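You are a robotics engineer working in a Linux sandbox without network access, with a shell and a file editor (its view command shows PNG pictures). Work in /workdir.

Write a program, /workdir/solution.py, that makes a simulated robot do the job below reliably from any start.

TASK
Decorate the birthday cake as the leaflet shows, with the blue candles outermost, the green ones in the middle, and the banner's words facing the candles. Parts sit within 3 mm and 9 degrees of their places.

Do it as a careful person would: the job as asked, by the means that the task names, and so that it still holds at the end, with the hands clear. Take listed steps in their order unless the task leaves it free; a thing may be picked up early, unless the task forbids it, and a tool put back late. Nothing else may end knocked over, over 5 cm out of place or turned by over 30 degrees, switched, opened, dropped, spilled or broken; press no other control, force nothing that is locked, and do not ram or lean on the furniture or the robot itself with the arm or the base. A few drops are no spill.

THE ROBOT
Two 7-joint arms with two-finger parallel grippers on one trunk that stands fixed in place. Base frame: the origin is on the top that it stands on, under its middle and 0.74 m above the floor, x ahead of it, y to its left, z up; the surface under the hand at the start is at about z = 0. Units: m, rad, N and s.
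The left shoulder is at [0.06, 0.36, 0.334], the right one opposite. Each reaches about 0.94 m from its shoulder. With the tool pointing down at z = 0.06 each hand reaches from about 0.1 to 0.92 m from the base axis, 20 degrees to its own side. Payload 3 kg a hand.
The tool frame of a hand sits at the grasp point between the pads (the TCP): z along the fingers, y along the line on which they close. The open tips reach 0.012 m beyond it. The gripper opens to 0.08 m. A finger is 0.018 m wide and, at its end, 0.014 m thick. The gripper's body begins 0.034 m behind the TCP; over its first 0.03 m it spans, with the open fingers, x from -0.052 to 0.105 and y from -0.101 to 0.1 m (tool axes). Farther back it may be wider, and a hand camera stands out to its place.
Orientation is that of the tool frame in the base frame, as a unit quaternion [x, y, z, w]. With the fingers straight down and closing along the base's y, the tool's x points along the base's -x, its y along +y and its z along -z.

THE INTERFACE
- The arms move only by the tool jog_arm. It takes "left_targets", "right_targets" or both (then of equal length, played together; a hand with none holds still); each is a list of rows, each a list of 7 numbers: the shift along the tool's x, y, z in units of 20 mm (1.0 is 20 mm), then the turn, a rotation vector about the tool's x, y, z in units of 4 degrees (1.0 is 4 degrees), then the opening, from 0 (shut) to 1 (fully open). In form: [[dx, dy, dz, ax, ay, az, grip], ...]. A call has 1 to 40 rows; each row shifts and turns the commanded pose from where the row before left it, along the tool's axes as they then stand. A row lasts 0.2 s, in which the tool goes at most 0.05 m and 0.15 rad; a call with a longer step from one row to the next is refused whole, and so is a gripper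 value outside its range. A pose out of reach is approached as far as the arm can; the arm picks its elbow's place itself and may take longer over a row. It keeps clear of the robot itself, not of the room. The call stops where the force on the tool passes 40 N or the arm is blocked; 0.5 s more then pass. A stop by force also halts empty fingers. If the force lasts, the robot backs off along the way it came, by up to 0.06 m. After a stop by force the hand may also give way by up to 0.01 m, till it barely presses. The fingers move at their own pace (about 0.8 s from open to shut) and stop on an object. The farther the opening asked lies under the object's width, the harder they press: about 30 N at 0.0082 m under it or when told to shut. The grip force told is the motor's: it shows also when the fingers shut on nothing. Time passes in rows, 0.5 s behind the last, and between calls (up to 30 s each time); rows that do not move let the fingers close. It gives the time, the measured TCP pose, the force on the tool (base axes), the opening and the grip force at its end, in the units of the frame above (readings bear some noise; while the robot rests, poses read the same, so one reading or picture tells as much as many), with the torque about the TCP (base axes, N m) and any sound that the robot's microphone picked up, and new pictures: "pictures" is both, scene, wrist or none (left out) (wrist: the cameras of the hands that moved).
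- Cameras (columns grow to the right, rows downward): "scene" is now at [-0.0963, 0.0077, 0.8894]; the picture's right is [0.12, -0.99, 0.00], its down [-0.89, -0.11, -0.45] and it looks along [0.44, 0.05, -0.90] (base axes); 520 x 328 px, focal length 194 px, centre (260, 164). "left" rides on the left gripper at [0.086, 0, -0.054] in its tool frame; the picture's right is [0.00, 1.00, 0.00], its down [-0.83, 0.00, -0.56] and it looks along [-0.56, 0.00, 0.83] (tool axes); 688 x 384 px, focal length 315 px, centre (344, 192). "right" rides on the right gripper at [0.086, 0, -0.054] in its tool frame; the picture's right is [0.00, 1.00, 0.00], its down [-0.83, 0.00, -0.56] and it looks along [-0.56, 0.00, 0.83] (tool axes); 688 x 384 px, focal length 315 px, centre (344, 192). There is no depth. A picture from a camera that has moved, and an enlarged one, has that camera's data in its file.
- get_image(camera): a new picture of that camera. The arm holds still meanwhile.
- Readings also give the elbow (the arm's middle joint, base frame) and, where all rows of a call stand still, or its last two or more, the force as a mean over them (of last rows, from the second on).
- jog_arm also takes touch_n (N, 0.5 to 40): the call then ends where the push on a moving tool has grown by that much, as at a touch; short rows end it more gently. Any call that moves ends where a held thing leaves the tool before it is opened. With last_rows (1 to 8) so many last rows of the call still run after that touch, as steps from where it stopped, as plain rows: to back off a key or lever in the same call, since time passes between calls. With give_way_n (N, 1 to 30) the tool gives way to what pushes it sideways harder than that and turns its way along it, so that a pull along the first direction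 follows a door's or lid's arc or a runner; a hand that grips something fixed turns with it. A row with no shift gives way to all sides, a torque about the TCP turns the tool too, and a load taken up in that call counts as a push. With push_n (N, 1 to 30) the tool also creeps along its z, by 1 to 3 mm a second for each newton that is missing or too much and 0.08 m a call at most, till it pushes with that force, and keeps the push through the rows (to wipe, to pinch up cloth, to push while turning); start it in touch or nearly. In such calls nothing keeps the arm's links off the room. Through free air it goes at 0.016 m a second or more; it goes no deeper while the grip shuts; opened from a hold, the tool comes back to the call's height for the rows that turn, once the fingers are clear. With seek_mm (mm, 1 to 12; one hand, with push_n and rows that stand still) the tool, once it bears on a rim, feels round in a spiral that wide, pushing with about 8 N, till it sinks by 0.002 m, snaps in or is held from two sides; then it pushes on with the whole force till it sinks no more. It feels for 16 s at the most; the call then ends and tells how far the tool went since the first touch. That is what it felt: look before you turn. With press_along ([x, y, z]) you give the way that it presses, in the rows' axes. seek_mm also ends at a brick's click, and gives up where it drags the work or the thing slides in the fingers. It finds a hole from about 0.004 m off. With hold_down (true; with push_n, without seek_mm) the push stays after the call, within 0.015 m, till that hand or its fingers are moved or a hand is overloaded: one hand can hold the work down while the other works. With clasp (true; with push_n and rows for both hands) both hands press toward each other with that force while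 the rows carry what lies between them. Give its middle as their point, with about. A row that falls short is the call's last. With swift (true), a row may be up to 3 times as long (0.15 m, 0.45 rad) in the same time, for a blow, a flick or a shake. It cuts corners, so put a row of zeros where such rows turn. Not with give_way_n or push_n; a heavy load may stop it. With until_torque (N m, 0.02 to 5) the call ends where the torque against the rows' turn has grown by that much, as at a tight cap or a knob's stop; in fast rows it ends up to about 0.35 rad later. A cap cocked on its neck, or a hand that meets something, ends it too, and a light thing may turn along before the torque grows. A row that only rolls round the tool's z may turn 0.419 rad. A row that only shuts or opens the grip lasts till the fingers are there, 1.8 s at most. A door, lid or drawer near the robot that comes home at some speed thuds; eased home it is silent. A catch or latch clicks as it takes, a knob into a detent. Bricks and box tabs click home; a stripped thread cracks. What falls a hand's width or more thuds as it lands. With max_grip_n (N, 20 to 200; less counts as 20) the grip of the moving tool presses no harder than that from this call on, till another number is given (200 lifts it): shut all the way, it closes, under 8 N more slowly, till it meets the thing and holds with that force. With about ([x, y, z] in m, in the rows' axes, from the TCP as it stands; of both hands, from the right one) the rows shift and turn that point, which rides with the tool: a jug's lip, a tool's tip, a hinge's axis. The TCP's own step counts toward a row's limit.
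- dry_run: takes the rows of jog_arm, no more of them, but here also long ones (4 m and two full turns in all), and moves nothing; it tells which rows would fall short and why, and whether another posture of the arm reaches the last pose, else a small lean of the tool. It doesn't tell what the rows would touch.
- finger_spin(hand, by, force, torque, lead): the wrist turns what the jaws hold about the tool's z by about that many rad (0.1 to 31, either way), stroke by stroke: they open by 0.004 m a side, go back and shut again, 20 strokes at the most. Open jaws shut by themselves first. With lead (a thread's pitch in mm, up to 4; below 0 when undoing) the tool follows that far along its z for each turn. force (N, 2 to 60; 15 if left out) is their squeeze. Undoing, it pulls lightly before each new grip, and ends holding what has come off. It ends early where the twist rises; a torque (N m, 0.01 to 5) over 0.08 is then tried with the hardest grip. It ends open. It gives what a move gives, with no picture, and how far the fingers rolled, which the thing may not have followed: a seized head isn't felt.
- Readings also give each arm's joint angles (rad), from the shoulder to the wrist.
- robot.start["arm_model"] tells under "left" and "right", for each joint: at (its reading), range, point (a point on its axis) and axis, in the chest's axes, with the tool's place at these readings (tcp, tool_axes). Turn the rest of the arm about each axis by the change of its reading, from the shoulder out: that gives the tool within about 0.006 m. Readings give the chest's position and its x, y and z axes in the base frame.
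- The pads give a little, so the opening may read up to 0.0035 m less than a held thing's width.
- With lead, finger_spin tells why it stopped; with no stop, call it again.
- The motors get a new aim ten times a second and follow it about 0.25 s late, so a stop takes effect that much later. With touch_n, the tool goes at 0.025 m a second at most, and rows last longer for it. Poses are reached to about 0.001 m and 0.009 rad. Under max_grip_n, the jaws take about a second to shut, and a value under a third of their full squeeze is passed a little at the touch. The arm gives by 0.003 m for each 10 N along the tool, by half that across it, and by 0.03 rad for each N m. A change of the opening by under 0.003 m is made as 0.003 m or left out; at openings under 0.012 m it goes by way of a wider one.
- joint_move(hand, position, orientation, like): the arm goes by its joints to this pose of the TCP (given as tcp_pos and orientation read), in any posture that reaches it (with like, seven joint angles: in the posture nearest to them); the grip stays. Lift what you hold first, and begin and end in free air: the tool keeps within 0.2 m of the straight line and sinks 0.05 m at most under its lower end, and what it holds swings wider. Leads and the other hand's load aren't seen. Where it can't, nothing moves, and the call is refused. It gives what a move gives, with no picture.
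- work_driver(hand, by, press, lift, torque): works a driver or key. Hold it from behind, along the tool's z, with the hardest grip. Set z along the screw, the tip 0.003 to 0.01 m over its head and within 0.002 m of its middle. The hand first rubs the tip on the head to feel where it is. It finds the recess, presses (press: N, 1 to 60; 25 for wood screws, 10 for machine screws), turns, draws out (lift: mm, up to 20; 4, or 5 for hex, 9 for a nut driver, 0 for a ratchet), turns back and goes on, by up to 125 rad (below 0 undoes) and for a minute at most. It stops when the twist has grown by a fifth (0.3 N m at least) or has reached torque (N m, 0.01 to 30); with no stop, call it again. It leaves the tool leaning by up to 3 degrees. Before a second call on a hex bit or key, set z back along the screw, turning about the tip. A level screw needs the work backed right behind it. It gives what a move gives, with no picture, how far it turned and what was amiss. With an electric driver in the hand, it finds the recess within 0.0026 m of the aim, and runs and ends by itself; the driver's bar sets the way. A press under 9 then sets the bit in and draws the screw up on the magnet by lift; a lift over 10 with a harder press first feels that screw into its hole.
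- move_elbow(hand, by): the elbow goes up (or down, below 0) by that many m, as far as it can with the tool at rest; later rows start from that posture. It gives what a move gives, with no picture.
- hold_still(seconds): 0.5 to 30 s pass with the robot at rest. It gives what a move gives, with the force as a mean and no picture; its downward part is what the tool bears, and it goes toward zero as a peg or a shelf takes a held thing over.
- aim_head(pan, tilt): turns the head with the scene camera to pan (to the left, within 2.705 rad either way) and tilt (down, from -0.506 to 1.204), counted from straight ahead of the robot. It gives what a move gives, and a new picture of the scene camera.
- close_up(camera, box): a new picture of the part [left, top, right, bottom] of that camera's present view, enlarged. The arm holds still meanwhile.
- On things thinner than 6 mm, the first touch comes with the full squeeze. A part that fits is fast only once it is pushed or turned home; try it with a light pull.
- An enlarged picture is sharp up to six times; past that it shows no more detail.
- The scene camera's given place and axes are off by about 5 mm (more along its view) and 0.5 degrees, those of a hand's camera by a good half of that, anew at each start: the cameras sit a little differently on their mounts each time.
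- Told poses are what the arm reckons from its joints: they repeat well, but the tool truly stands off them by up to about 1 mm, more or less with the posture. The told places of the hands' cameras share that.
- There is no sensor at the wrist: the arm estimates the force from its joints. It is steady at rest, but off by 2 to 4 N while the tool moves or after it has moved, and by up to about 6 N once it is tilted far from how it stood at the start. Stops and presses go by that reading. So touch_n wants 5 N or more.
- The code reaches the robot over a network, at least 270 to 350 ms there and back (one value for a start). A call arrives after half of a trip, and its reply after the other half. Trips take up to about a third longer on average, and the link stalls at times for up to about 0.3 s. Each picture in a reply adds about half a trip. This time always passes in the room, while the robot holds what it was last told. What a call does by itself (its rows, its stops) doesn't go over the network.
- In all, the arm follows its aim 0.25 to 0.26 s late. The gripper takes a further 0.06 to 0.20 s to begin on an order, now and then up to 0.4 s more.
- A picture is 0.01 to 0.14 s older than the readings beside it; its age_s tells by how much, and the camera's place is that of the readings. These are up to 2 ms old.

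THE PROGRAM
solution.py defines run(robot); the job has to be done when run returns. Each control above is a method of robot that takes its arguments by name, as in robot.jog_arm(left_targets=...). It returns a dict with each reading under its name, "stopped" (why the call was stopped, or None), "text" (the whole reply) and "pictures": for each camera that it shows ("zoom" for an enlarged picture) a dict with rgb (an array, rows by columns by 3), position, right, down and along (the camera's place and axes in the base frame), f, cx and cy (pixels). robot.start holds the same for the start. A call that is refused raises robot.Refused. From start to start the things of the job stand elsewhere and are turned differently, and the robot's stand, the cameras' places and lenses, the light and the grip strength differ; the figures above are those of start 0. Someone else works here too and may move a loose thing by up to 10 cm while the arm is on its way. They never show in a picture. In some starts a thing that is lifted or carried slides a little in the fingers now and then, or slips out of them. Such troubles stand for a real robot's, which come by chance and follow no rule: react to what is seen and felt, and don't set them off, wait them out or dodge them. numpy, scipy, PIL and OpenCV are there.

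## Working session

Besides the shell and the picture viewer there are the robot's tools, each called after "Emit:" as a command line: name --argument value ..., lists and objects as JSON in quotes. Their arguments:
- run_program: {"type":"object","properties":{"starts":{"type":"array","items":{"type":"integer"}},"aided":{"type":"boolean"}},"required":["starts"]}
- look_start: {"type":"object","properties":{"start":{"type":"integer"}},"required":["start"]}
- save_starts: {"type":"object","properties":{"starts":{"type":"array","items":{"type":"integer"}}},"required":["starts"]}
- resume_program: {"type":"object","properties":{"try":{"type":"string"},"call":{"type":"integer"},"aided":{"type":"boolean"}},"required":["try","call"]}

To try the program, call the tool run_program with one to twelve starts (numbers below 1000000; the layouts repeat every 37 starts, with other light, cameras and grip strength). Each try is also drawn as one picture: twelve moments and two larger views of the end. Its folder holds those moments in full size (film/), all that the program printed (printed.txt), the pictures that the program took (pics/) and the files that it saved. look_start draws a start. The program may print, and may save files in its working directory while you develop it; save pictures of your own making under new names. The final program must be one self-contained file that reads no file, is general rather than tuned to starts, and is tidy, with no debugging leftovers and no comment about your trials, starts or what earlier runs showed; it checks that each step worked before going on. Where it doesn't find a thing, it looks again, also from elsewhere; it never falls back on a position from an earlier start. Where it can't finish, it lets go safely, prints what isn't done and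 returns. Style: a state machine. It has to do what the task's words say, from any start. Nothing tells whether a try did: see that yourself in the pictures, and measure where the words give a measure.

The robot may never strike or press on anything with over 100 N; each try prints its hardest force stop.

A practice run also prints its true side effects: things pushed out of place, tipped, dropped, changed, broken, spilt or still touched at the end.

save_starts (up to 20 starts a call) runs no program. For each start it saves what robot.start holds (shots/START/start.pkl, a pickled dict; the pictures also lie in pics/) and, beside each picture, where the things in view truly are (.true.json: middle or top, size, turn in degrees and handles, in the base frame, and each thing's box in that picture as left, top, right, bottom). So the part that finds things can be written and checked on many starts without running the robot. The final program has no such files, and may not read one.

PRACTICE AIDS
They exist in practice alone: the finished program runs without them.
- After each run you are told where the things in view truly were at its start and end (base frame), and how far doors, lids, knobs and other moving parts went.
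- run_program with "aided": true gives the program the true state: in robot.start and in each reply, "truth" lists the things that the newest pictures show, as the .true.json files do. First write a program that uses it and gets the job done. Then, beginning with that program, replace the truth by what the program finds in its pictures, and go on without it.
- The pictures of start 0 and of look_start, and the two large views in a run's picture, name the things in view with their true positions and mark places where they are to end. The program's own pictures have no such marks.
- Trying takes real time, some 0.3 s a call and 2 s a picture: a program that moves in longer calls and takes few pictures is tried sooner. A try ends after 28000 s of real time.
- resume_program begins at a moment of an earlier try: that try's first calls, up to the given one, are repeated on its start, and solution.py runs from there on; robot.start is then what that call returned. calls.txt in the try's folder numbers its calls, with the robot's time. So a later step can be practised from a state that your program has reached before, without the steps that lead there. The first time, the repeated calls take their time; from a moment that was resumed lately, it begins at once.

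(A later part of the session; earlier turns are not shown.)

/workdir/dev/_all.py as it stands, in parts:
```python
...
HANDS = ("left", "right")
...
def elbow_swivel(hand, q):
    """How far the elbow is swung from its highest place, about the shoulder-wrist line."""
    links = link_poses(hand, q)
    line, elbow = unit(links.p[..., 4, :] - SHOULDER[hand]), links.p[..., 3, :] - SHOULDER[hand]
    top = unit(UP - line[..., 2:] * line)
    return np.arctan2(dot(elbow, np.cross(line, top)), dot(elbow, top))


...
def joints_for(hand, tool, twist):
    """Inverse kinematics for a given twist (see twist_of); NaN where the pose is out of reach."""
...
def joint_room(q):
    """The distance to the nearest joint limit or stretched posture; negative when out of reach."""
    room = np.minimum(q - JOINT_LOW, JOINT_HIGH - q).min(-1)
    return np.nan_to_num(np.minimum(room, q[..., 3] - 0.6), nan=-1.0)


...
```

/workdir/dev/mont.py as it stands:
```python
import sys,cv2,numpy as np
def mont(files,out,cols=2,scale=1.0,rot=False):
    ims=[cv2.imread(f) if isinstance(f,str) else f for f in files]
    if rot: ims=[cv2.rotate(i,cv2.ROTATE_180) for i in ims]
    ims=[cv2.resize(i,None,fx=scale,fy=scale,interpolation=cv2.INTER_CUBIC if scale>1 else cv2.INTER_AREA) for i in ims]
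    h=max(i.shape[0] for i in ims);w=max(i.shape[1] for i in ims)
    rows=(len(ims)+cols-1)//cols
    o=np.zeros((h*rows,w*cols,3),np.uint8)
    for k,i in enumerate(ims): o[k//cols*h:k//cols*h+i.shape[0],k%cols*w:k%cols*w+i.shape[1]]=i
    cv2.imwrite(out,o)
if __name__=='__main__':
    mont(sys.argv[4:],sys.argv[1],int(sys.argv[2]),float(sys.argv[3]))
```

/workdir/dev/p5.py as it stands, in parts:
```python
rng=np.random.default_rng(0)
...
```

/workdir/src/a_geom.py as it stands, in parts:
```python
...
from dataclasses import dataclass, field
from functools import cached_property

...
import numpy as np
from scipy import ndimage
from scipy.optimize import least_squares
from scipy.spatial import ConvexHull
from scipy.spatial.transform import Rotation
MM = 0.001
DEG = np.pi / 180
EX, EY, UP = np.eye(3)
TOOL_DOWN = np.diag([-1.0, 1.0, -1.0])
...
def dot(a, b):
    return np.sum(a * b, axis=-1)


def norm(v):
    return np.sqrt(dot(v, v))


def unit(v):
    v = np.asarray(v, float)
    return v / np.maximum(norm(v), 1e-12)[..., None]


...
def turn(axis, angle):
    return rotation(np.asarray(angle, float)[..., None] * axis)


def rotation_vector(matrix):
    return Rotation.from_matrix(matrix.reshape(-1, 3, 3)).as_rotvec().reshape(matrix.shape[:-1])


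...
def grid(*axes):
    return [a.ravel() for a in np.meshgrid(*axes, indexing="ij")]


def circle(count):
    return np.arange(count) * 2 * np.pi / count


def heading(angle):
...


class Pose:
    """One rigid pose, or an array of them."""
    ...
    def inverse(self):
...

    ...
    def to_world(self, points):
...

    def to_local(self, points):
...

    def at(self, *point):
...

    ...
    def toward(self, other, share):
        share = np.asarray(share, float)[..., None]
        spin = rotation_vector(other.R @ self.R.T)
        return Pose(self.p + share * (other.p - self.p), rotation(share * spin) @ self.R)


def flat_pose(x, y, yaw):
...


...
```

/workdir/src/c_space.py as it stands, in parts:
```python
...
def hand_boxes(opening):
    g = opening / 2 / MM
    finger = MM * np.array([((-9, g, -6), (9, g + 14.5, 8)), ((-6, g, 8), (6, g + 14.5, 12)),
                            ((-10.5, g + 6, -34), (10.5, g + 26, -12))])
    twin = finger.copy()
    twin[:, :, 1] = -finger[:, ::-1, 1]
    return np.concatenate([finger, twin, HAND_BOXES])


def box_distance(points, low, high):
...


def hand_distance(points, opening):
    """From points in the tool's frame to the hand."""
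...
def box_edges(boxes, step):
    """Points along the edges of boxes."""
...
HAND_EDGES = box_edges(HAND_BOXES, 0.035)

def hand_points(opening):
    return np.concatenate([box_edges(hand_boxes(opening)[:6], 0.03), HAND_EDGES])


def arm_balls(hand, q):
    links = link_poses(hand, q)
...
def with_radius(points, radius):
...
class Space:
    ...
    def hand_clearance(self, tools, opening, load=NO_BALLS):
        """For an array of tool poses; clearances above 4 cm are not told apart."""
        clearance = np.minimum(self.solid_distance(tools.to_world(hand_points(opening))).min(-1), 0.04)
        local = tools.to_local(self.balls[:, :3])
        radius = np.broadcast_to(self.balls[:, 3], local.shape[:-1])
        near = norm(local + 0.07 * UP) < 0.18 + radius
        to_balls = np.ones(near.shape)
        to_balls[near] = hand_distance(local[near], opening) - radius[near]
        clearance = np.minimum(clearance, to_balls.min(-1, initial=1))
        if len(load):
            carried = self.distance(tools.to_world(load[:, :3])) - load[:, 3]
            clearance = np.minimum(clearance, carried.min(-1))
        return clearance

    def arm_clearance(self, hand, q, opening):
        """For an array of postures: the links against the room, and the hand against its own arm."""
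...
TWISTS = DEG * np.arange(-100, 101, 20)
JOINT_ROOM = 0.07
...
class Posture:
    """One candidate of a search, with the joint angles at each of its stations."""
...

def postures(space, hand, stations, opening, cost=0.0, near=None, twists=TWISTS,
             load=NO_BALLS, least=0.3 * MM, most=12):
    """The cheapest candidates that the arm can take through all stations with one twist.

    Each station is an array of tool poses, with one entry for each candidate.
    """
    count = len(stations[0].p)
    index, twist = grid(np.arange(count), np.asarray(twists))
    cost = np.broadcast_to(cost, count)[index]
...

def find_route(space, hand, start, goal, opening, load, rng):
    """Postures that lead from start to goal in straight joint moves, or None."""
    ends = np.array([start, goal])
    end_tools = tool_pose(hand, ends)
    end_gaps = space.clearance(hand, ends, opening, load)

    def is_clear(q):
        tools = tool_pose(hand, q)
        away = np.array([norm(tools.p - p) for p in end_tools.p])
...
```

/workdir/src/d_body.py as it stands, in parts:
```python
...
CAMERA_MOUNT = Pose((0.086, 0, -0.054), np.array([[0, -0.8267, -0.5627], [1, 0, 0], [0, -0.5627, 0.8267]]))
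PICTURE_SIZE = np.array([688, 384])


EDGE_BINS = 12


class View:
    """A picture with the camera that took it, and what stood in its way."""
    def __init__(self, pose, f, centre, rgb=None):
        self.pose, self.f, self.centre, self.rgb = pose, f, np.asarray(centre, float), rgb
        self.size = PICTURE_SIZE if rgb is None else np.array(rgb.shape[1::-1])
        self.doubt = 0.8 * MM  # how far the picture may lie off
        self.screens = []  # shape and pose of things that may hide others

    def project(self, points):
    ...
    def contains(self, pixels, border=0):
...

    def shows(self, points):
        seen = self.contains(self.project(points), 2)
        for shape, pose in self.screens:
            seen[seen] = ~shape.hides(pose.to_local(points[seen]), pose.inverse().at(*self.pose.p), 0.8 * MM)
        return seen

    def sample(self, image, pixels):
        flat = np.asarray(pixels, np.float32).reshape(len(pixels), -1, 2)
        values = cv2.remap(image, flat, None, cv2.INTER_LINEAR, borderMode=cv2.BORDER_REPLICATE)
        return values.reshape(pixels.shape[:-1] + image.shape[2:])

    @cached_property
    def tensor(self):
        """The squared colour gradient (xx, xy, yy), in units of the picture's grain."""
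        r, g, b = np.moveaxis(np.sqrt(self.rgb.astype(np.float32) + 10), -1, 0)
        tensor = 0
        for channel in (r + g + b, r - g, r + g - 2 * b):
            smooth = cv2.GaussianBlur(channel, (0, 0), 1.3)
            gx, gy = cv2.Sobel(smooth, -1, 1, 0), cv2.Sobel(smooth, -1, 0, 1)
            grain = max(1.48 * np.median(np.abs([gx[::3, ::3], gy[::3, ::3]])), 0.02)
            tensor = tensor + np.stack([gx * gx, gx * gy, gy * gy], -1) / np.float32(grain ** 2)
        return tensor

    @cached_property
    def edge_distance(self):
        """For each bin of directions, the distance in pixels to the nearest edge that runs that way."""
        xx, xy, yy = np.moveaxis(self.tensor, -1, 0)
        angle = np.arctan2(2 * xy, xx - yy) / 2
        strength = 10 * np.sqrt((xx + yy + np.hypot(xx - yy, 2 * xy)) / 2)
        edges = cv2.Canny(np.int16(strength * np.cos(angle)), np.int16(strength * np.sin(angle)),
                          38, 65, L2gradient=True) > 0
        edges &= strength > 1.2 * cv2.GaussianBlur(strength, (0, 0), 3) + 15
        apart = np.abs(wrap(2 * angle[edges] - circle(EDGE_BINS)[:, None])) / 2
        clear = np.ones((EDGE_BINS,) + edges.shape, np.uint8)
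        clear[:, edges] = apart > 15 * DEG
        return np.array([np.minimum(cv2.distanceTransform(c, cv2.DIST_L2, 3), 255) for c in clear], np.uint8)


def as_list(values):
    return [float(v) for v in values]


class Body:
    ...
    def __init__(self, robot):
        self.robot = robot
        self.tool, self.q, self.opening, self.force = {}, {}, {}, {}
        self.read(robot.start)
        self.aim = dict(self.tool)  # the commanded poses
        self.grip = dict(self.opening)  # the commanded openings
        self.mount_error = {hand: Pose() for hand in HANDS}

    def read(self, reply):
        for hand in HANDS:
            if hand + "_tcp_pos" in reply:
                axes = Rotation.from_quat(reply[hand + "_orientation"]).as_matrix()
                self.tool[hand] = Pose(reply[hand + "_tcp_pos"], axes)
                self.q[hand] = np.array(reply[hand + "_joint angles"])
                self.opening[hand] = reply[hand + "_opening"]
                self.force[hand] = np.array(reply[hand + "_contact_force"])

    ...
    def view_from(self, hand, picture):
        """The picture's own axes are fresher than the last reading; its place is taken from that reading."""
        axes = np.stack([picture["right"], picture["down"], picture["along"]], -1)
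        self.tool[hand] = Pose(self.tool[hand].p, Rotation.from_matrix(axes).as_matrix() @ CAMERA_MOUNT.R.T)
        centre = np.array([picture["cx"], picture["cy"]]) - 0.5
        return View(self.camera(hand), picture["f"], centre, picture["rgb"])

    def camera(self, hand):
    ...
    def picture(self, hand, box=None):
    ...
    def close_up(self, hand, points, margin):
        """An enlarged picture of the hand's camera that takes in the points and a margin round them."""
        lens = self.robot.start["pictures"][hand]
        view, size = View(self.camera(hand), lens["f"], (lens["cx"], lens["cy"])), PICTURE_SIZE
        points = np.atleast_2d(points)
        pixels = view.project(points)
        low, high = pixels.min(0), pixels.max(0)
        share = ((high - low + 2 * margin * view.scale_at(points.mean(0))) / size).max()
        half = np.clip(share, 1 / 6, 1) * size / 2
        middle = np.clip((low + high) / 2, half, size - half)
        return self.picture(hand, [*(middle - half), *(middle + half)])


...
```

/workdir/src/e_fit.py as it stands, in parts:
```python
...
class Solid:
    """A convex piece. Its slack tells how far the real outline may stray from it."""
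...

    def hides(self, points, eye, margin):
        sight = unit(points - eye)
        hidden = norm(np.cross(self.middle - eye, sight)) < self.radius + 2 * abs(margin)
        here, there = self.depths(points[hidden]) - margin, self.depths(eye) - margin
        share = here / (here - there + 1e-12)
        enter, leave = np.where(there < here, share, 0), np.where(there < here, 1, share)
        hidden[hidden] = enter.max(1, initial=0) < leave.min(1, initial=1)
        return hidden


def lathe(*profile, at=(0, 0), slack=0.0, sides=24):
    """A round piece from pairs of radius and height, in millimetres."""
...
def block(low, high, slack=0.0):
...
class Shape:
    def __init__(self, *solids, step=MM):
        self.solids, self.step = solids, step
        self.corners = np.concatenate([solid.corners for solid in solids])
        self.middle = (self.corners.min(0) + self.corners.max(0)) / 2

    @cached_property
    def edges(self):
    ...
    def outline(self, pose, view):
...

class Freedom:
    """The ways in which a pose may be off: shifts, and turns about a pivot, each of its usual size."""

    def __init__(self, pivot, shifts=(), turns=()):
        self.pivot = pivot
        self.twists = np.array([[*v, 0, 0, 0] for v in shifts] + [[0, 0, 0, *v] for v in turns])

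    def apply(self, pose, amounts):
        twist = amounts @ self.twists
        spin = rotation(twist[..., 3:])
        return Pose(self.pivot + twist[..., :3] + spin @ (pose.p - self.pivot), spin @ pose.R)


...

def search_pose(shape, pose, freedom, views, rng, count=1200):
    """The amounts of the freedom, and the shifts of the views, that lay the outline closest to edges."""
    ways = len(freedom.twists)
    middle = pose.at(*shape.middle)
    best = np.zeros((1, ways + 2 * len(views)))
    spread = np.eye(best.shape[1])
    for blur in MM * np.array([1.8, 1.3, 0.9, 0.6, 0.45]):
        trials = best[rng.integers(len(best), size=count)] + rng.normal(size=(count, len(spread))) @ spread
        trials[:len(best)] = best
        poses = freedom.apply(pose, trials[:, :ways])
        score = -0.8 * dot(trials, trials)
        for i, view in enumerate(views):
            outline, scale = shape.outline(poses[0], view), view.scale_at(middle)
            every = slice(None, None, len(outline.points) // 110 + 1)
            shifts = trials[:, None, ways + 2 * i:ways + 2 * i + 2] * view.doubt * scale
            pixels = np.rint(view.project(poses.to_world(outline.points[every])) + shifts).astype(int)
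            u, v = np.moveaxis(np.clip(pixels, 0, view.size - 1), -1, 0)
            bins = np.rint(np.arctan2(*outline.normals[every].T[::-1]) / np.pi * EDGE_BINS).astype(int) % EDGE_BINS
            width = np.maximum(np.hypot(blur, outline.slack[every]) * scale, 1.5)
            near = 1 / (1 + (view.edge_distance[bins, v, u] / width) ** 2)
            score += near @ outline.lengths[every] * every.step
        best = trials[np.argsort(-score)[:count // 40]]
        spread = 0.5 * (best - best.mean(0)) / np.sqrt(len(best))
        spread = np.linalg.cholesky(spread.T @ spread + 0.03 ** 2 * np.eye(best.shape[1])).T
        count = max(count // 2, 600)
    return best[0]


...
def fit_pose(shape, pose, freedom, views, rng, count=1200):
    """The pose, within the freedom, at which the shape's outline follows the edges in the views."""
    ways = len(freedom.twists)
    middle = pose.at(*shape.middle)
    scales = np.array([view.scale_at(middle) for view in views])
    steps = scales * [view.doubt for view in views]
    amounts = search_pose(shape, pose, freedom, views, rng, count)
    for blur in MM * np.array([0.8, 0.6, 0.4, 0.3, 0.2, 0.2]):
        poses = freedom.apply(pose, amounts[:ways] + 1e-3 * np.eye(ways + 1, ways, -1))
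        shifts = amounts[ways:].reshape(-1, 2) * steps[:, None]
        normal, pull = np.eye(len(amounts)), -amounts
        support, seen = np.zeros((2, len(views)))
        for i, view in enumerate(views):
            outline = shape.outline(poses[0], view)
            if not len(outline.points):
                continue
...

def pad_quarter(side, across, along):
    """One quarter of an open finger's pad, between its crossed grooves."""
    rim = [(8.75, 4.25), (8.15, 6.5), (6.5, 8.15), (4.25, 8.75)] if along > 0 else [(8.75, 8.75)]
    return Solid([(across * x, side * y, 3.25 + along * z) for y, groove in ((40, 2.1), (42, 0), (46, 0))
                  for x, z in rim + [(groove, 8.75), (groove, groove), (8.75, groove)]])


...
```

View /workdir/v/a.png

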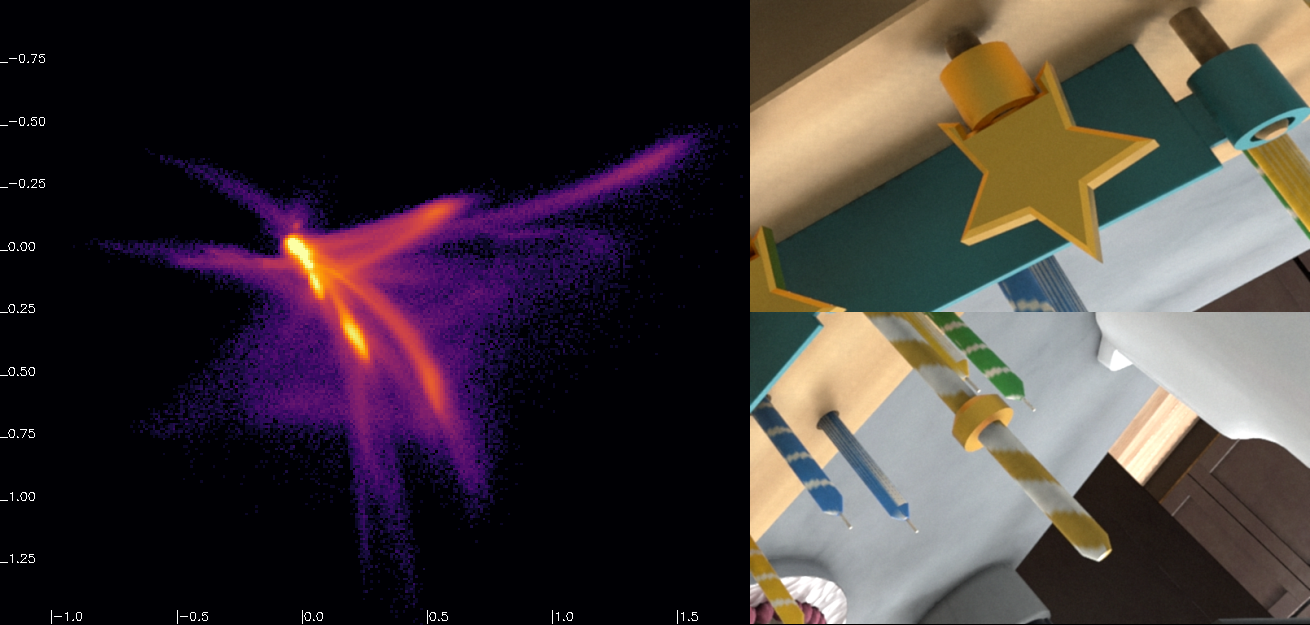

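```bash
cd /workdir; python - <<'E'
import re
p='src/c_space.py'; s=open(p).read()
s=s.replace('''def hand_points(opening):
    return np.concatenate([box_edges(hand_boxes(opening)[:6], 0.03), HAND_EDGES])
''','''@cache
def hand_points(opening):
    fingers = hand_boxes(opening)[:6]
    return np.concatenate([box_edges(fingers[[0, 3]], 0.01), box_edges(fingers[[1, 2, 4, 5]], 0.015), HAND_EDGES])
''')
s=s.replace("((-10.5, g + 6, -34), (10.5, g + 26, -12))])","((-10.5, g + 5, -34), (10.5, g + 26, -9))])")
s=s.replace('''        local = tools.to_local(self.balls[:, :3])
        radius = np.broadcast_to(self.balls[:, 3], local.shape[:-1])
''','''        balls = self.balls[box_distance(self.balls[:, :3], tools.p.min(0), tools.p.max(0)) < 0.25 + self.balls[:, 3]]
        local = tools.to_local(balls[:, :3])
        radius = np.broadcast_to(balls[:, 3], local.shape[:-1])
''')
a=s.index('def postures('); b=s.index('def find_route(')
s=s[:a]+'''def strain_of(hand, q):
    """How awkward postures are."""
    return 12 * np.maximum(0.3 - joint_room(q), 0) ** 2 + 0.5 * elbow_swivel(hand, q) ** 2 + 0.1 * q[..., 4] ** 2


def least_strain(hand, tools):
    """For each tool pose the strain of the arm's easiest posture; infinite when out of reach."""
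    q = np.array([joints_for(hand, tools, twist) for twist in TWISTS[1::2]])
    return np.where(joint_room(q) > JOINT_ROOM, strain_of(hand, q), np.inf).min(0)


def sweep_clearance(space, stations, opening):
    """The hand's least clearance at the stations and halfway between them."""
    halves = [Pose((a.p + b.p) / 2, a.R) for a, b in zip(stations, stations[1:])]
    return np.min([space.hand_clearance(tools, opening) for tools in [*stations, *halves]], axis=0)


def postures(space, hand, stations, opening, cost=0.0, near=None, groups=None, least=0.5 * MM, most=8):
    """The cheapest candidates, one of each group, that the arm can take through all stations with one twist.

    Each station is an array of tool poses, with one entry for each candidate.
    """
    count = len(stations[0].p)
    groups = np.arange(count) if groups is None else groups
    index, twist = grid(np.nonzero(np.isfinite(np.broadcast_to(cost, count)))[0], TWISTS)
    q = np.zeros((len(index), 0, 7))
    for station in stations:
        q = np.concatenate([q, joints_for(hand, station[index], twist)[:, None]], 1)
        keep = (joint_room(q[:, -1]) > JOINT_ROOM) & (np.abs(q[:, -1, 3:] - q[:, 0, 3:]).max(-1) < 1.3)
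        index, twist, q = index[keep], twist[keep], q[keep]
    cost = np.broadcast_to(cost, count)[index] + strain_of(hand, q).max(-1)
    if near is not None:
        cost = cost + 0.15 * np.abs(q[:, 0] - near).max(-1)
    clearance = np.full(count, np.inf)
    to_beat = np.full(groups.max() + 1, np.inf)
    found, waiting = {}, np.argsort(cost)
    while len(waiting):
        batch, waiting = waiting[:150], waiting[150:]
        fresh = np.unique(index[batch][np.isinf(clearance[index[batch]])])
        if len(fresh):
            clearance[fresh] = sweep_clearance(space, [station[fresh] for station in stations], opening)
        batch = batch[clearance[index[batch]] > least]
        if len(batch):
            gaps = space.arm_clearance(hand, q[batch].reshape(-1, 7), opening).reshape(len(batch), -1).min(-1)
            for i, gap in zip(batch, gaps):
                total = cost[i] + crowding(clearance[index[i]]) + max(1 - gap / 0.04, 0) ** 2
                if gap > 0.005 and total < to_beat[groups[index[i]]]:
                    to_beat[groups[index[i]]] = total
                    found[groups[index[i]]] = Posture(index[i], q[i], total)
        limit = np.minimum(to_beat, np.sort(to_beat)[:most].max())[groups[index[waiting]]]
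        known = clearance[index[waiting]]
        waiting = waiting[(known > least) & (cost[waiting] + crowding(known) < limit)]
    return sorted(found.values(), key=lambda posture: posture.cost)[:most]


def crowding(clearance):
    return 0.5 * np.maximum(1 - clearance / 0.015, 0) ** 2 + 1.5 * np.maximum(1 - clearance / 0.003, 0)


'''+s[b:]
open(p,'w').write(s)

p='src/a_geom.py'; s=open(p).read()
s=s.replace("from functools import cached_property","from functools import cache, cached_property")
s=s.replace("from scipy import ndimage\nfrom scipy.optimize import least_squares\n","")
s=s.replace("        spin = rotation_vector(other.R @ self.R.T)\n","        spin = rotation_vector(other.R @ self.R.T)\n")
open(p,'w').write(s)

p='src/d_body.py'; s=open(p).read()
s=s.replace('''PICTURE_SIZE = np.array([688, 384])


EDGE_BINS = 12
''','''PICTURE_SIZE = np.array([688, 384])
EDGE_BINS = 12
# Colours as the logarithms of red over green and of green over blue.
COLOURS = {"grey": (0, 0), "cream": (0.06, 0.15), "wood": (0.19, 0.35), "brown": (0.53, 0.6),
           "pink": (0.55, -0.14), "red": (1.25, -0.3), "yellow": (0.25, 0.9), "teal": (-0.45, 0.04),
           "blue": (-0.4, -0.27), "green": (-0.35, 0.6)}
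''')
s=s.replace('''        self.screens = []  # shape and pose of things that may hide others
''','''        self.screens = []  # things that may hide others
        self.cast = 0.0  # the colour that grey takes on
''')
s=s.replace('''    def shows(self, points):
        seen = self.contains(self.project(points), 2)
        for shape, pose in self.screens:
            seen[seen] = ~shape.hides(pose.to_local(points[seen]), pose.inverse().at(*self.pose.p), 0.8 * MM)
        return seen
''','''    def shows(self, points, margin=0.8 * MM):
        seen = self.contains(self.project(points), 2)
        seen[seen] = in_sight(self.screens, points[seen], self.pose.p, margin)
        return seen
''')
s=s.replace('''    @cached_property
    def tensor(self):''','''    @cached_property
    def logs(self):
        return np.log(cv2.GaussianBlur(self.rgb.astype(np.float32), (0, 0), 0.7 + self.f / 2000) + 6)

    @cached_property
    def colour_numbers(self):
        chroma = self.logs[..., :2] - self.logs[..., 1:] - self.cast
        return np.argmin([norm(chroma - np.float32(colour)) for colour in COLOURS.values()], axis=0)

    def mask(self, colour):
        """Where the picture shows a colour. White is grey that is brighter than what lies round it."""
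        if colour == "light":
            return self.logs[..., 1]
        if colour != "white":
            return np.float32(self.colour_numbers == list(COLOURS).index(colour))
        zoom = self.f / 315
        small = cv2.resize(np.uint8(40 * self.logs[..., 1]), None, fx=1 / zoom, fy=1 / zoom)
        ground = cv2.resize(cv2.medianBlur(small, 51), tuple(self.size)) / 40
        return (self.mask("grey") + self.mask("cream")) * (self.logs[..., 1] > ground + 0.2)

    @cached_property
    def tensor(self):''')
s=s.replace('''def as_list(values):''','''def in_sight(screens, points, eye, margin):
    """Which of the straight lines from the eye to the points pass all screens."""
    seen = np.ones(len(points), bool)
    for screen in screens:
        seen[seen] = ~screen.hides(points[seen], eye, margin)
    return seen


def as_list(values):''')
s=s.replace('''        self.mount_error = {hand: Pose() for hand in HANDS}
''','''        self.mount_error = {hand: Pose() for hand in HANDS}
        self.cast = {hand: 0.0 for hand in HANDS}
''')
s=s.replace('''        return View(self.camera(hand), picture["f"], centre, picture["rgb"])
''','''        view = View(self.camera(hand), picture["f"], centre, picture["rgb"])
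        view.cast = self.cast[hand]
        return view
''')
s=s.replace('''        lens = self.robot.start["pictures"][hand]
        view, size = View(self.camera(hand), lens["f"], (lens["cx"], lens["cy"])), PICTURE_SIZE
''','''        view, size = View(self.camera(hand), FOCAL_LENGTH, PICTURE_SIZE / 2), PICTURE_SIZE
''')
s=s.replace("EDGE_BINS = 12\n","FOCAL_LENGTH = 315\nEDGE_BINS = 12\n").replace("zoom = self.f / 315","zoom = self.f / FOCAL_LENGTH")
s=s.replace("self.opening[hand] = reply[hand + \"_opening\"]","self.opening[hand] = round(reply[hand + \"_opening\"], 4)")
open(p,'w').write(s)

p='src/e_fit.py'; s=open(p).read()
s=s.replace('''    def hides(self, points, eye, margin):
        return np.any([solid.hides(points, eye, margin) for solid in self.solids], axis=0)
''','''    @cached_property
    def balls(self):
        """Small balls all over the edges, to keep clear of."""
        points = np.concatenate([self.corners, self.edges[0]])
        _, first = np.unique(np.rint(points / 0.0065), axis=0, return_index=True)
        return with_radius(points[first], 1.2 * MM)

    def hides(self, points, eye, margin):
        hidden = norm(np.cross(self.middle - eye, unit(points - eye))) < self.radius + 2 * abs(margin)
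        if hidden.any():
            hidden[hidden] = np.any([solid.hides(points[hidden], eye, margin) for solid in self.solids], axis=0)
        return hidden
''')
s=s.replace('''        self.middle = (self.corners.min(0) + self.corners.max(0)) / 2
''','''        self.middle = (self.corners.min(0) + self.corners.max(0)) / 2
        self.radius = norm(self.corners - self.middle).max()
''')
s=s.replace('''class Freedom:''','''@dataclass(eq=False)
class Thing:
    shape: Shape
    pose: Pose

    @property
    def middle(self):
        return self.pose.at(*self.shape.middle)

    @property
    def corners(self):
        return self.pose.to_world(self.shape.corners)

    def hides(self, points, eye, margin):
        return self.shape.hides(self.pose.to_local(points), (eye - self.pose.p) @ self.pose.R, margin)


@dataclass
class Limb:
    """An arm, as a screen."""
    balls: np.ndarray

    def hides(self, points, eye, margin):
        sight, centres = (points - eye)[:, None], self.balls[:, :3] - eye
        share = np.clip(dot(sight, centres) / dot(sight, sight), 0, 1)
        return (norm(share[..., None] * sight - centres) < self.balls[:, 3] + margin).any(-1)


@cache
def hand_shape(opening, boxes=None):
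    return Shape(*(block(*box / MM) for box in hand_boxes(opening)[:boxes]))


class Freedom:''')
s=s.replace('''def search_pose(shape, pose, freedom, views, rng, count=1200):
    """The amounts of the freedom, and the shifts of the views, that lay the outline closest to edges."""''','''def search_pose(shape, pose, freedom, views, rng, count, blurs=(1.8, 1.3, 0.9, 0.6, 0.45)):
    """The amounts of the freedom, and the shifts of the views, that lay the outline closest to edges."""''')
s=s.replace("for blur in MM * np.array([1.8, 1.3, 0.9, 0.6, 0.45]):","for blur in MM * np.array(blurs):")
s=s.replace("        score = -0.8 * dot(trials, trials)\n","        score, length = -0.8 * dot(trials, trials), 20.0\n")
s=s.replace("            score += near @ outline.lengths[every] * every.step\n","            score += near @ outline.lengths[every] * every.step\n            length += outline.lengths[every].sum() * every.step\n")
s=s.replace("    return best[0]\n","    return best[0], score.max() / length\n")
s=s.replace("    amounts = search_pose(shape, pose, freedom, views, rng, count)\n","    amounts, _ = search_pose(shape, pose, freedom, views, rng, count)\n")
s=s.replace('''def pad_quarter(''','''def best_fits(shape, seeds, views, rng, most=5):
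    """The fits from the likeliest of many seeds, each a pose with its freedom; the best comes first."""
    scores = [search_pose(shape, *seed, views, rng, 600, (1.8, 1.2))[1] for seed in seeds]
    fits = [fit_pose(shape, *seeds[i], views, rng) for i in np.argsort(scores)[::-1][:most]]
    return sorted(fits, key=lambda fit: -fit.quality)


@dataclass
class Pattern:
    """Pairs of points on a thing that stands flat: the first of each shows more of the colour."""
    colour: str
    on: np.ndarray
    off: np.ndarray

    def scores(self, poses, views, masks):
        total, count = np.zeros((2, len(poses.p), len(self.on)), np.float32)
        for view, mask in zip(views, masks):
            on, off = (view.sample(mask, view.project(poses.to_world(points))) for points in (self.on, self.off))
            contrast = np.clip((on - off) / 0.3, -1, 1)
            total, count = total + np.nan_to_num(contrast), count + np.isfinite(contrast)
        return (total / np.maximum(count, 1)).mean(-1)

    def matches(self, views, places, rng, most=1, spread=(0.008, 0.008, 0.08)):
        """The best poses, well apart, near the places (rows of x, y and yaw), each with its score from 0 to 1."""
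        masks = [cv2.copyMakeBorder(view.mask(self.colour)[1:-1, 1:-1], 1, 1, 1, 1, cv2.BORDER_CONSTANT, value=np.nan)
                 for view in views]
        scores = np.concatenate([self.scores(flat_pose(*rows.T), views, masks)
                                 for rows in np.array_split(places, len(places) // 4000 + 1)])
        found = []
        for _ in range(most):
            best = places[scores.argmax()]
            scores[norm(places[:, :2] - best[:2]) < 0.15] = -1
            for size in (1, 0.6, 0.35, 0.2):
                trials = best + size * np.array(spread) * rng.normal(size=(300, 3))
                results = self.scores(flat_pose(*trials.T), views, masks)
                best = trials[np.argsort(-results)[:6]].mean(0)
            found.append((flat_pose(*best), results.max()))
        return found


def border_pattern(colour, points, inward, widths):
    """The pattern of a border, from points on it and the directions to its coloured side."""
    step = MM * np.resize(widths, len(points))[:, None] * inward
    return Pattern(colour, points + step, points - step)


def polygon_border(corners, count):
    """Points along the sides of a polygon (millimetres, counter-clockwise from above), and the inward directions."""
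    corners = MM * np.array(corners, float)
    runs = np.diff(corners, axis=0)
    side, share = grid(np.arange(len(runs)), np.linspace(0.08, 0.92, count))
    facing = unit(np.cross(runs[0], runs[1]))
    return corners[side] + share[:, None] * runs[side], unit(np.cross(facing, runs[side]))


def pad_quarter(''')
open(p,'w').write(s)
E
cat > src/f_kit.py <<'E'
# ---------------------------------------------------------------- the kit

# Parts have their origin at the lower end and their z along the axis. Sizes are in millimetres.
SPIKE = lathe((0.4, 0), (2, 3.6), (2, 22.5))
ROSE_SHAPE = Shape(SPIKE, lathe((12, 22), (13.2, 28), (13, 34), (9, 39), (3, 42), slack=1.0))
HOLDER_SHAPE = Shape(SPIKE, lathe((8, 22), (10.6, 24.4), (10.6, 25), slack=0.5), lathe((7, 24.5), (7, 37)))
POST_SHAPE = Shape(lathe((1.5, 0), (3, 3), (3, 147), (1.5, 150)), lathe((6, 112), (6, 117)))
CANDLE_SHAPE = Shape(lathe((3, 0), (4, 1.5), (4, 66), (1.5, 69), slack=0.1), lathe((0.4, 68), (0.4, 74), sides=6))


def star_ray(angle):
    rim = [(radius * np.sin(angle + by), 21 + radius * np.cos(angle + by))
           for radius, by in ((0, 0), (7.6, -36 * DEG), (17, 0), (7.6, 36 * DEG))]
    return Solid([(x, y, z) for x, z in rim for y in (-3, 3)])


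STAR_SHAPE = Shape(lathe((6, 0), (6, 10)), *map(star_ray, circle(5)))
BANNER_SHAPE = Shape(block((-50, -1.5, 0), (50, 1.5, 28)), block((-55, -1.5, 13), (55, 1.5, 25)),
                     *(lathe((7, 13), (7, 25), at=(x, 0)) for x in (-60, 60)))

PAD_MIDDLE = 3.25 * MM
FINGER_PLAY = 5 * MM  # between an opened finger and the part
LEANS = DEG * np.array([0, 22, -22, 45, -45, 66, -66, 90, -90, 114, -114, 135, -135, 158, -158, 180])


@dataclass(eq=False)
class Hold:
    """A way to hold a part: the tool's pose in the part's frame."""
    tool: Pose
    width: float
    cost: float

    @property
    def opening(self):
        return round(max(self.width + 2 * FINGER_PLAY, 0.016), 4)


def holds_on(width, height, leans=LEANS, depths=(0,), cost=0.0, clear=0, x=0, closing=np.eye(3)):
    """Holds whose pads centre on the height, or with clear (+1, -1) stay just above or below it."""
    holds = []
    for lean, depth in zip(*grid(leans, depths)):
        axes = closing @ turn(EY, lean) @ TOOL_DOWN
        extent = 6 + 4.25 * (abs(np.sin(lean)) + abs(np.cos(lean))) - clear * depth * np.cos(lean)
        point = MM * np.array([x, 0, height + clear * extent])
        holds.append(Hold(Pose(point - (PAD_MIDDLE + depth * MM) * axes[:, 2], axes), width * MM, cost + 0.15 * depth))
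    return holds


@dataclass(eq=False)
class Kind:
    name: str
    shape: Shape
    colour: str
    turns: int  # in so many turns about its axis it looks the same
    mouth: float  # the height on the part at which it begins to enter its seat
    sink: float  # how far it goes in from there
    drop: float  # how far above its place it is let go
    rests: np.ndarray  # the ways it can lie about
    offered: list  # holds, some of which may not fit

    @property
    def is_round(self):
        return self.turns > 2

    @cached_property
    def holds(self):
        """The holds at which the hand clears the part, shut and on its way in."""
        points = np.concatenate([self.shape.corners, self.shape.edges[0][::3]])
        return [hold for hold in self.offered
                if hand_distance(hold.tool.to_local(points), hold.width + 2 * MM).min() > 0.3 * MM
                and all(hand_distance(hold.tool.to_local(points) + back * UP, hold.opening).min() > MM
                        for back in (0, 0.015, 0.03))]

    @cached_property
    def spins(self):
        return Pose(R=turn(UP, circle(self.turns)))


TILTS = turn(EY, DEG * np.array([10, 40, 68, 90, 109, 143, 175]))
LEVEL = turn(EY, DEG * np.array([90]))
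FLAT = turn(EX, DEG * np.array([90, -90]))
ACROSS, HALF_TURN = turn(UP, np.pi / 2), turn(UP, np.pi)
SPIKE_HOLDS = holds_on(4, 22, LEANS[5:], clear=-1)

ROSE = Kind("rose", ROSE_SHAPE, "red", 24, 0, 22 * MM, 3 * MM, TILTS,
            holds_on(26, 34, LEANS[:9], (0, 3)) + SPIKE_HOLDS)
HOLDER = Kind("candle holder", HOLDER_SHAPE, "white", 24, 0, 22 * MM, 2.5 * MM, TILTS,
              holds_on(14, 25, LEANS[:9], (0, 3), clear=1) + SPIKE_HOLDS)
POST = Kind("post", POST_SHAPE, "yellow", 24, 0, 40 * MM, 3 * MM, LEVEL,
            holds_on(6, 134, LEANS[:9], (0, 5)) + holds_on(6, 80, LEANS[3:13], (0, 5), cost=0.3))
CANDLE = Kind("candle", CANDLE_SHAPE, "", 24, 0, 10 * MM, 2 * MM, LEVEL,
              holds_on(8, 55, LEANS[:9], (0, 5)) + holds_on(8, 22, LEANS[3:], (0, 5), cost=0.5))
STAR = Kind("star", STAR_SHAPE, "yellow", 2, 0, 10 * MM, 1.5 * MM, FLAT,
            holds_on(6, 24, LEANS[:9]) + holds_on(12, 1, LEANS[7:], (0, 3), cost=2, closing=ACROSS))
BANNER = Kind("banner", BANNER_SHAPE, "teal", 1, 13 * MM, 33 * MM, 2 * MM, FLAT,
              [hold for side in (np.eye(3), HALF_TURN) for x in (0, -25, 25)
               for hold in holds_on(3, 19, LEANS[:5], cost=abs(x) / 25, x=x, closing=side)])

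# The cake, with x along the banner and y from the candles toward it.
CAKE_TOP = 86.5 * MM
CAKE_SHAPE = Shape(lathe((125, 0), (125, 4), sides=36), lathe((101, 4), (101, 85), sides=36))
BEADS = with_radius(0.096 * heading(circle(72)) + 0.0885 * UP, 0.0062)
ROSE_SPOTS = ((0, -17), (-34, 5), (34, 5))
POST_SPOTS = ((-60, 45), (60, 45))
CANDLE_SPOTS = {(-68.6, -21.3): "blue", (-50.2, -53.2): "yellow", (-18.35, -71.5): "green",
                (18.35, -71.5): "green", (50.2, -53.2): "yellow", (68.6, -21.3): "blue"}
CUP_FLOOR = 37 * MM - CANDLE.sink
POST_TOP = 150 * MM
RING_PATTERN = Pattern("pink", 0.096 * heading(circle(48)) + 0.09 * UP,
                       np.resize([0.086, 0.076], 48)[:, None] * heading(circle(48)) + 0.09 * UP)


def hole(kind, spot=(0, 0)):
    radius = 3.4 if kind is POST else 2.6
    return lathe((radius, -0.5), (radius, -0.45), at=spot, slack=0.15, sides=16)


# The stand that holds the posts, stars, banner and candles, with the places of these.
STAND_SHAPE = Shape(block((-95, -90, 0), (95, 90, 24), slack=0.5), step=4 * MM)
STOCK = ([(POST, (x, 68, 6)) for x in (-75.5, 75.5)] + [(STAR, (x, 70, 29)) for x in (-28, 28)]
         + [(BANNER, (0, 26, 24))] + [(CANDLE, (x, y, 6)) for x in (-60, 0, 60) for y in (-20, -65)])
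PEGS = with_radius(MM * np.array([(x, y, z) for x, y in ((-28, 70), (28, 70), (-60, 26), (60, 26))
                                  for z in (30, 38, 46)]), 0.004)
BOARD_SHAPE = Shape(block((-95, -85, 0), (95, 85, 30), slack=0.5), step=4 * MM)
RACK_SHAPE = Shape(block((-108, -108, 0), (108, 108, 110)))
BOARD_PATTERN = border_pattern("wood", *polygon_border(
    [(-95, -90, 20), (95, -90, 20), (95, 90, 20), (-95, 90, 20), (-95, -90, 20)], 9), (24, 6, 14))
BANNER_PATTERN = Pattern("teal", MM * np.stack(grid(np.arange(-60, 61, 10), [23, 26, 29], [38, 50]), -1),
                         MM * np.stack(grid(np.arange(-60, 61, 10), [-23, -26, -29], [38, 50]), -1))

# A leaflet stands like a tent; x runs from its foot toward its ridge.
LEAFLET_SHAPE = Shape(Solid([(x, y, z) for x, z in ((-96, 0), (96, 265), (200, 0)) for y in (-210, 210)]))
LEAFLET_PATTERN = border_pattern("light", *polygon_border(
    [(30, 210, 174), (-96, 210, 0), (-96, -210, 0), (30, -210, 174)], 15), (4, 9, 4, 16))
E
python -c "
exec(open('/workdir/dev/lib.py').read())
for k in (ROSE,HOLDER,POST,CANDLE,STAR,BANNER):
    t=time.time(); print(k.name,len(k.offered),len(k.holds),len(k.shape.balls),[(round(h.width/MM),round(np.degrees(np.arctan2(-h.tool.z[0],-h.tool.z[2]))),round(h.tool.at(0,0,PAD_MIDDLE)[2]/MM)) for h in k.holds],round(time.time()-t,2))
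print(len(hand_points(.02)))
"
```

```text
rose 29 27 73 [(26, 0, 34), (26, 0, 37), (26, 22, 34), (26, 22, 37), (26, -22, 34), (26, -22, 37), (26, 45, 34), (26, 45, 36), (26, -45, 34), (26, -45, 36), (26, 66, 34), (26, 66, 35), (26, -66, 34), (26, -66, 35), (26, 90, 34), (26, 90, 34), (26, -90, 34), (26, -90, 34), (4, 90, 12), (4, -90, 12), (4, 114, 10), (4, -114, 10), (4, 135, 10), (4, -135, 10), (4, 158, 10), (4, -158, 10), (4, 180, 12)] 0.06
candle holder 29 27 40 [(14, 0, 35), (14, 0, 35), (14, 22, 37), (14, 22, 37), (14, -22, 37), (14, -22, 37), (14, 45, 37), (14, 45, 37), (14, -45, 37), (14, -45, 37), (14, 66, 37), (14, 66, 37), (14, -66, 37), (14, -66, 37), (14, 90, 35), (14, 90, 35), (14, -90, 35), (14, -90, 35), (4, 90, 12), (4, -90, 12), (4, 114, 10), (4, -114, 10), (4, 135, 10), (4, -135, 10), (4, 158, 10), (4, -158, 10), (4, 180, 12)] 0.06
post 38 34 40 [(6, 0, 134), (6, 0, 139), (6, 22, 134), (6, 22, 139), (6, -22, 134), (6, -22, 139), (6, 45, 134), (6, 45, 138), (6, -45, 134), (6, -45, 138), (6, 66, 134), (6, 66, 136), (6, -66, 134), (6, -66, 136), (6, 90, 134), (6, 90, 134), (6, -90, 134), (6, -90, 134), (6, 45, 80), (6, 45, 84), (6, 66, 80), (6, 66, 82), (6, -66, 80), (6, -66, 82), (6, 90, 80), (6, 90, 80), (6, -90, 80), (6, -90, 80), (6, 114, 80), (6, 114, 78), (6, -114, 80), (6, -114, 78), (6, -135, 80), (6, -135, 76)] 0.11
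candle 44 44 56 [(8, 0, 55), (8, 0, 60), (8, 22, 55), (8, 22, 60), (8, -22, 55), (8, -22, 60), (8, 45, 55), (8, 45, 59), (8, -45, 55), (8, -45, 59), (8, 66, 55), (8, 66, 57), (8, -66, 55), (8, -66, 57), (8, 90, 55), (8, 90, 55), (8, -90, 55), (8, -90, 55), (8, 45, 22), (8, 45, 26), (8, -45, 22), (8, -45, 26), (8, 66, 22), (8, 66, 24), (8, -66, 22), (8, -66, 24), (8, 90, 22), (8, 90, 22), (8, -90, 22), (8, -90, 22), (8, 114, 22), (8, 114, 20), (8, -114, 22), (8, -114, 20), (8, 135, 22), (8, 135, 18), (8, -135, 22), (8, -135, 18), (8, 158, 22), (8, 158, 17), (8, -158, 22), (8, -158, 17), (8, 180, 22), (8, 180, 17)] 0.1
star 27 10 40 [(6, 0, 24), (6, 22, 24), (6, -22, 24), (6, 45, 24), (6, -45, 24), (6, 66, 24), (6, -66, 24), (6, 90, 24), (6, -90, 24), (12, 180, -2)] 0.02
banner 30 22 82 [(3, 0, 19), (3, 22, 19), (3, -22, 19), (3, 0, 19), (3, 22, 19), (3, -22, 19), (3, -45, 19), (3, 0, 19), (3, 22, 19), (3, -22, 19), (3, 45, 19), (3, 0, 19), (3, -22, 19), (3, 22, 19), (3, 0, 19), (3, -22, 19), (3, 22, 19), (3, -45, 19), (3, 0, 19), (3, -22, 19), (3, 22, 19), (3, 45, 19)] 0.05
272
```

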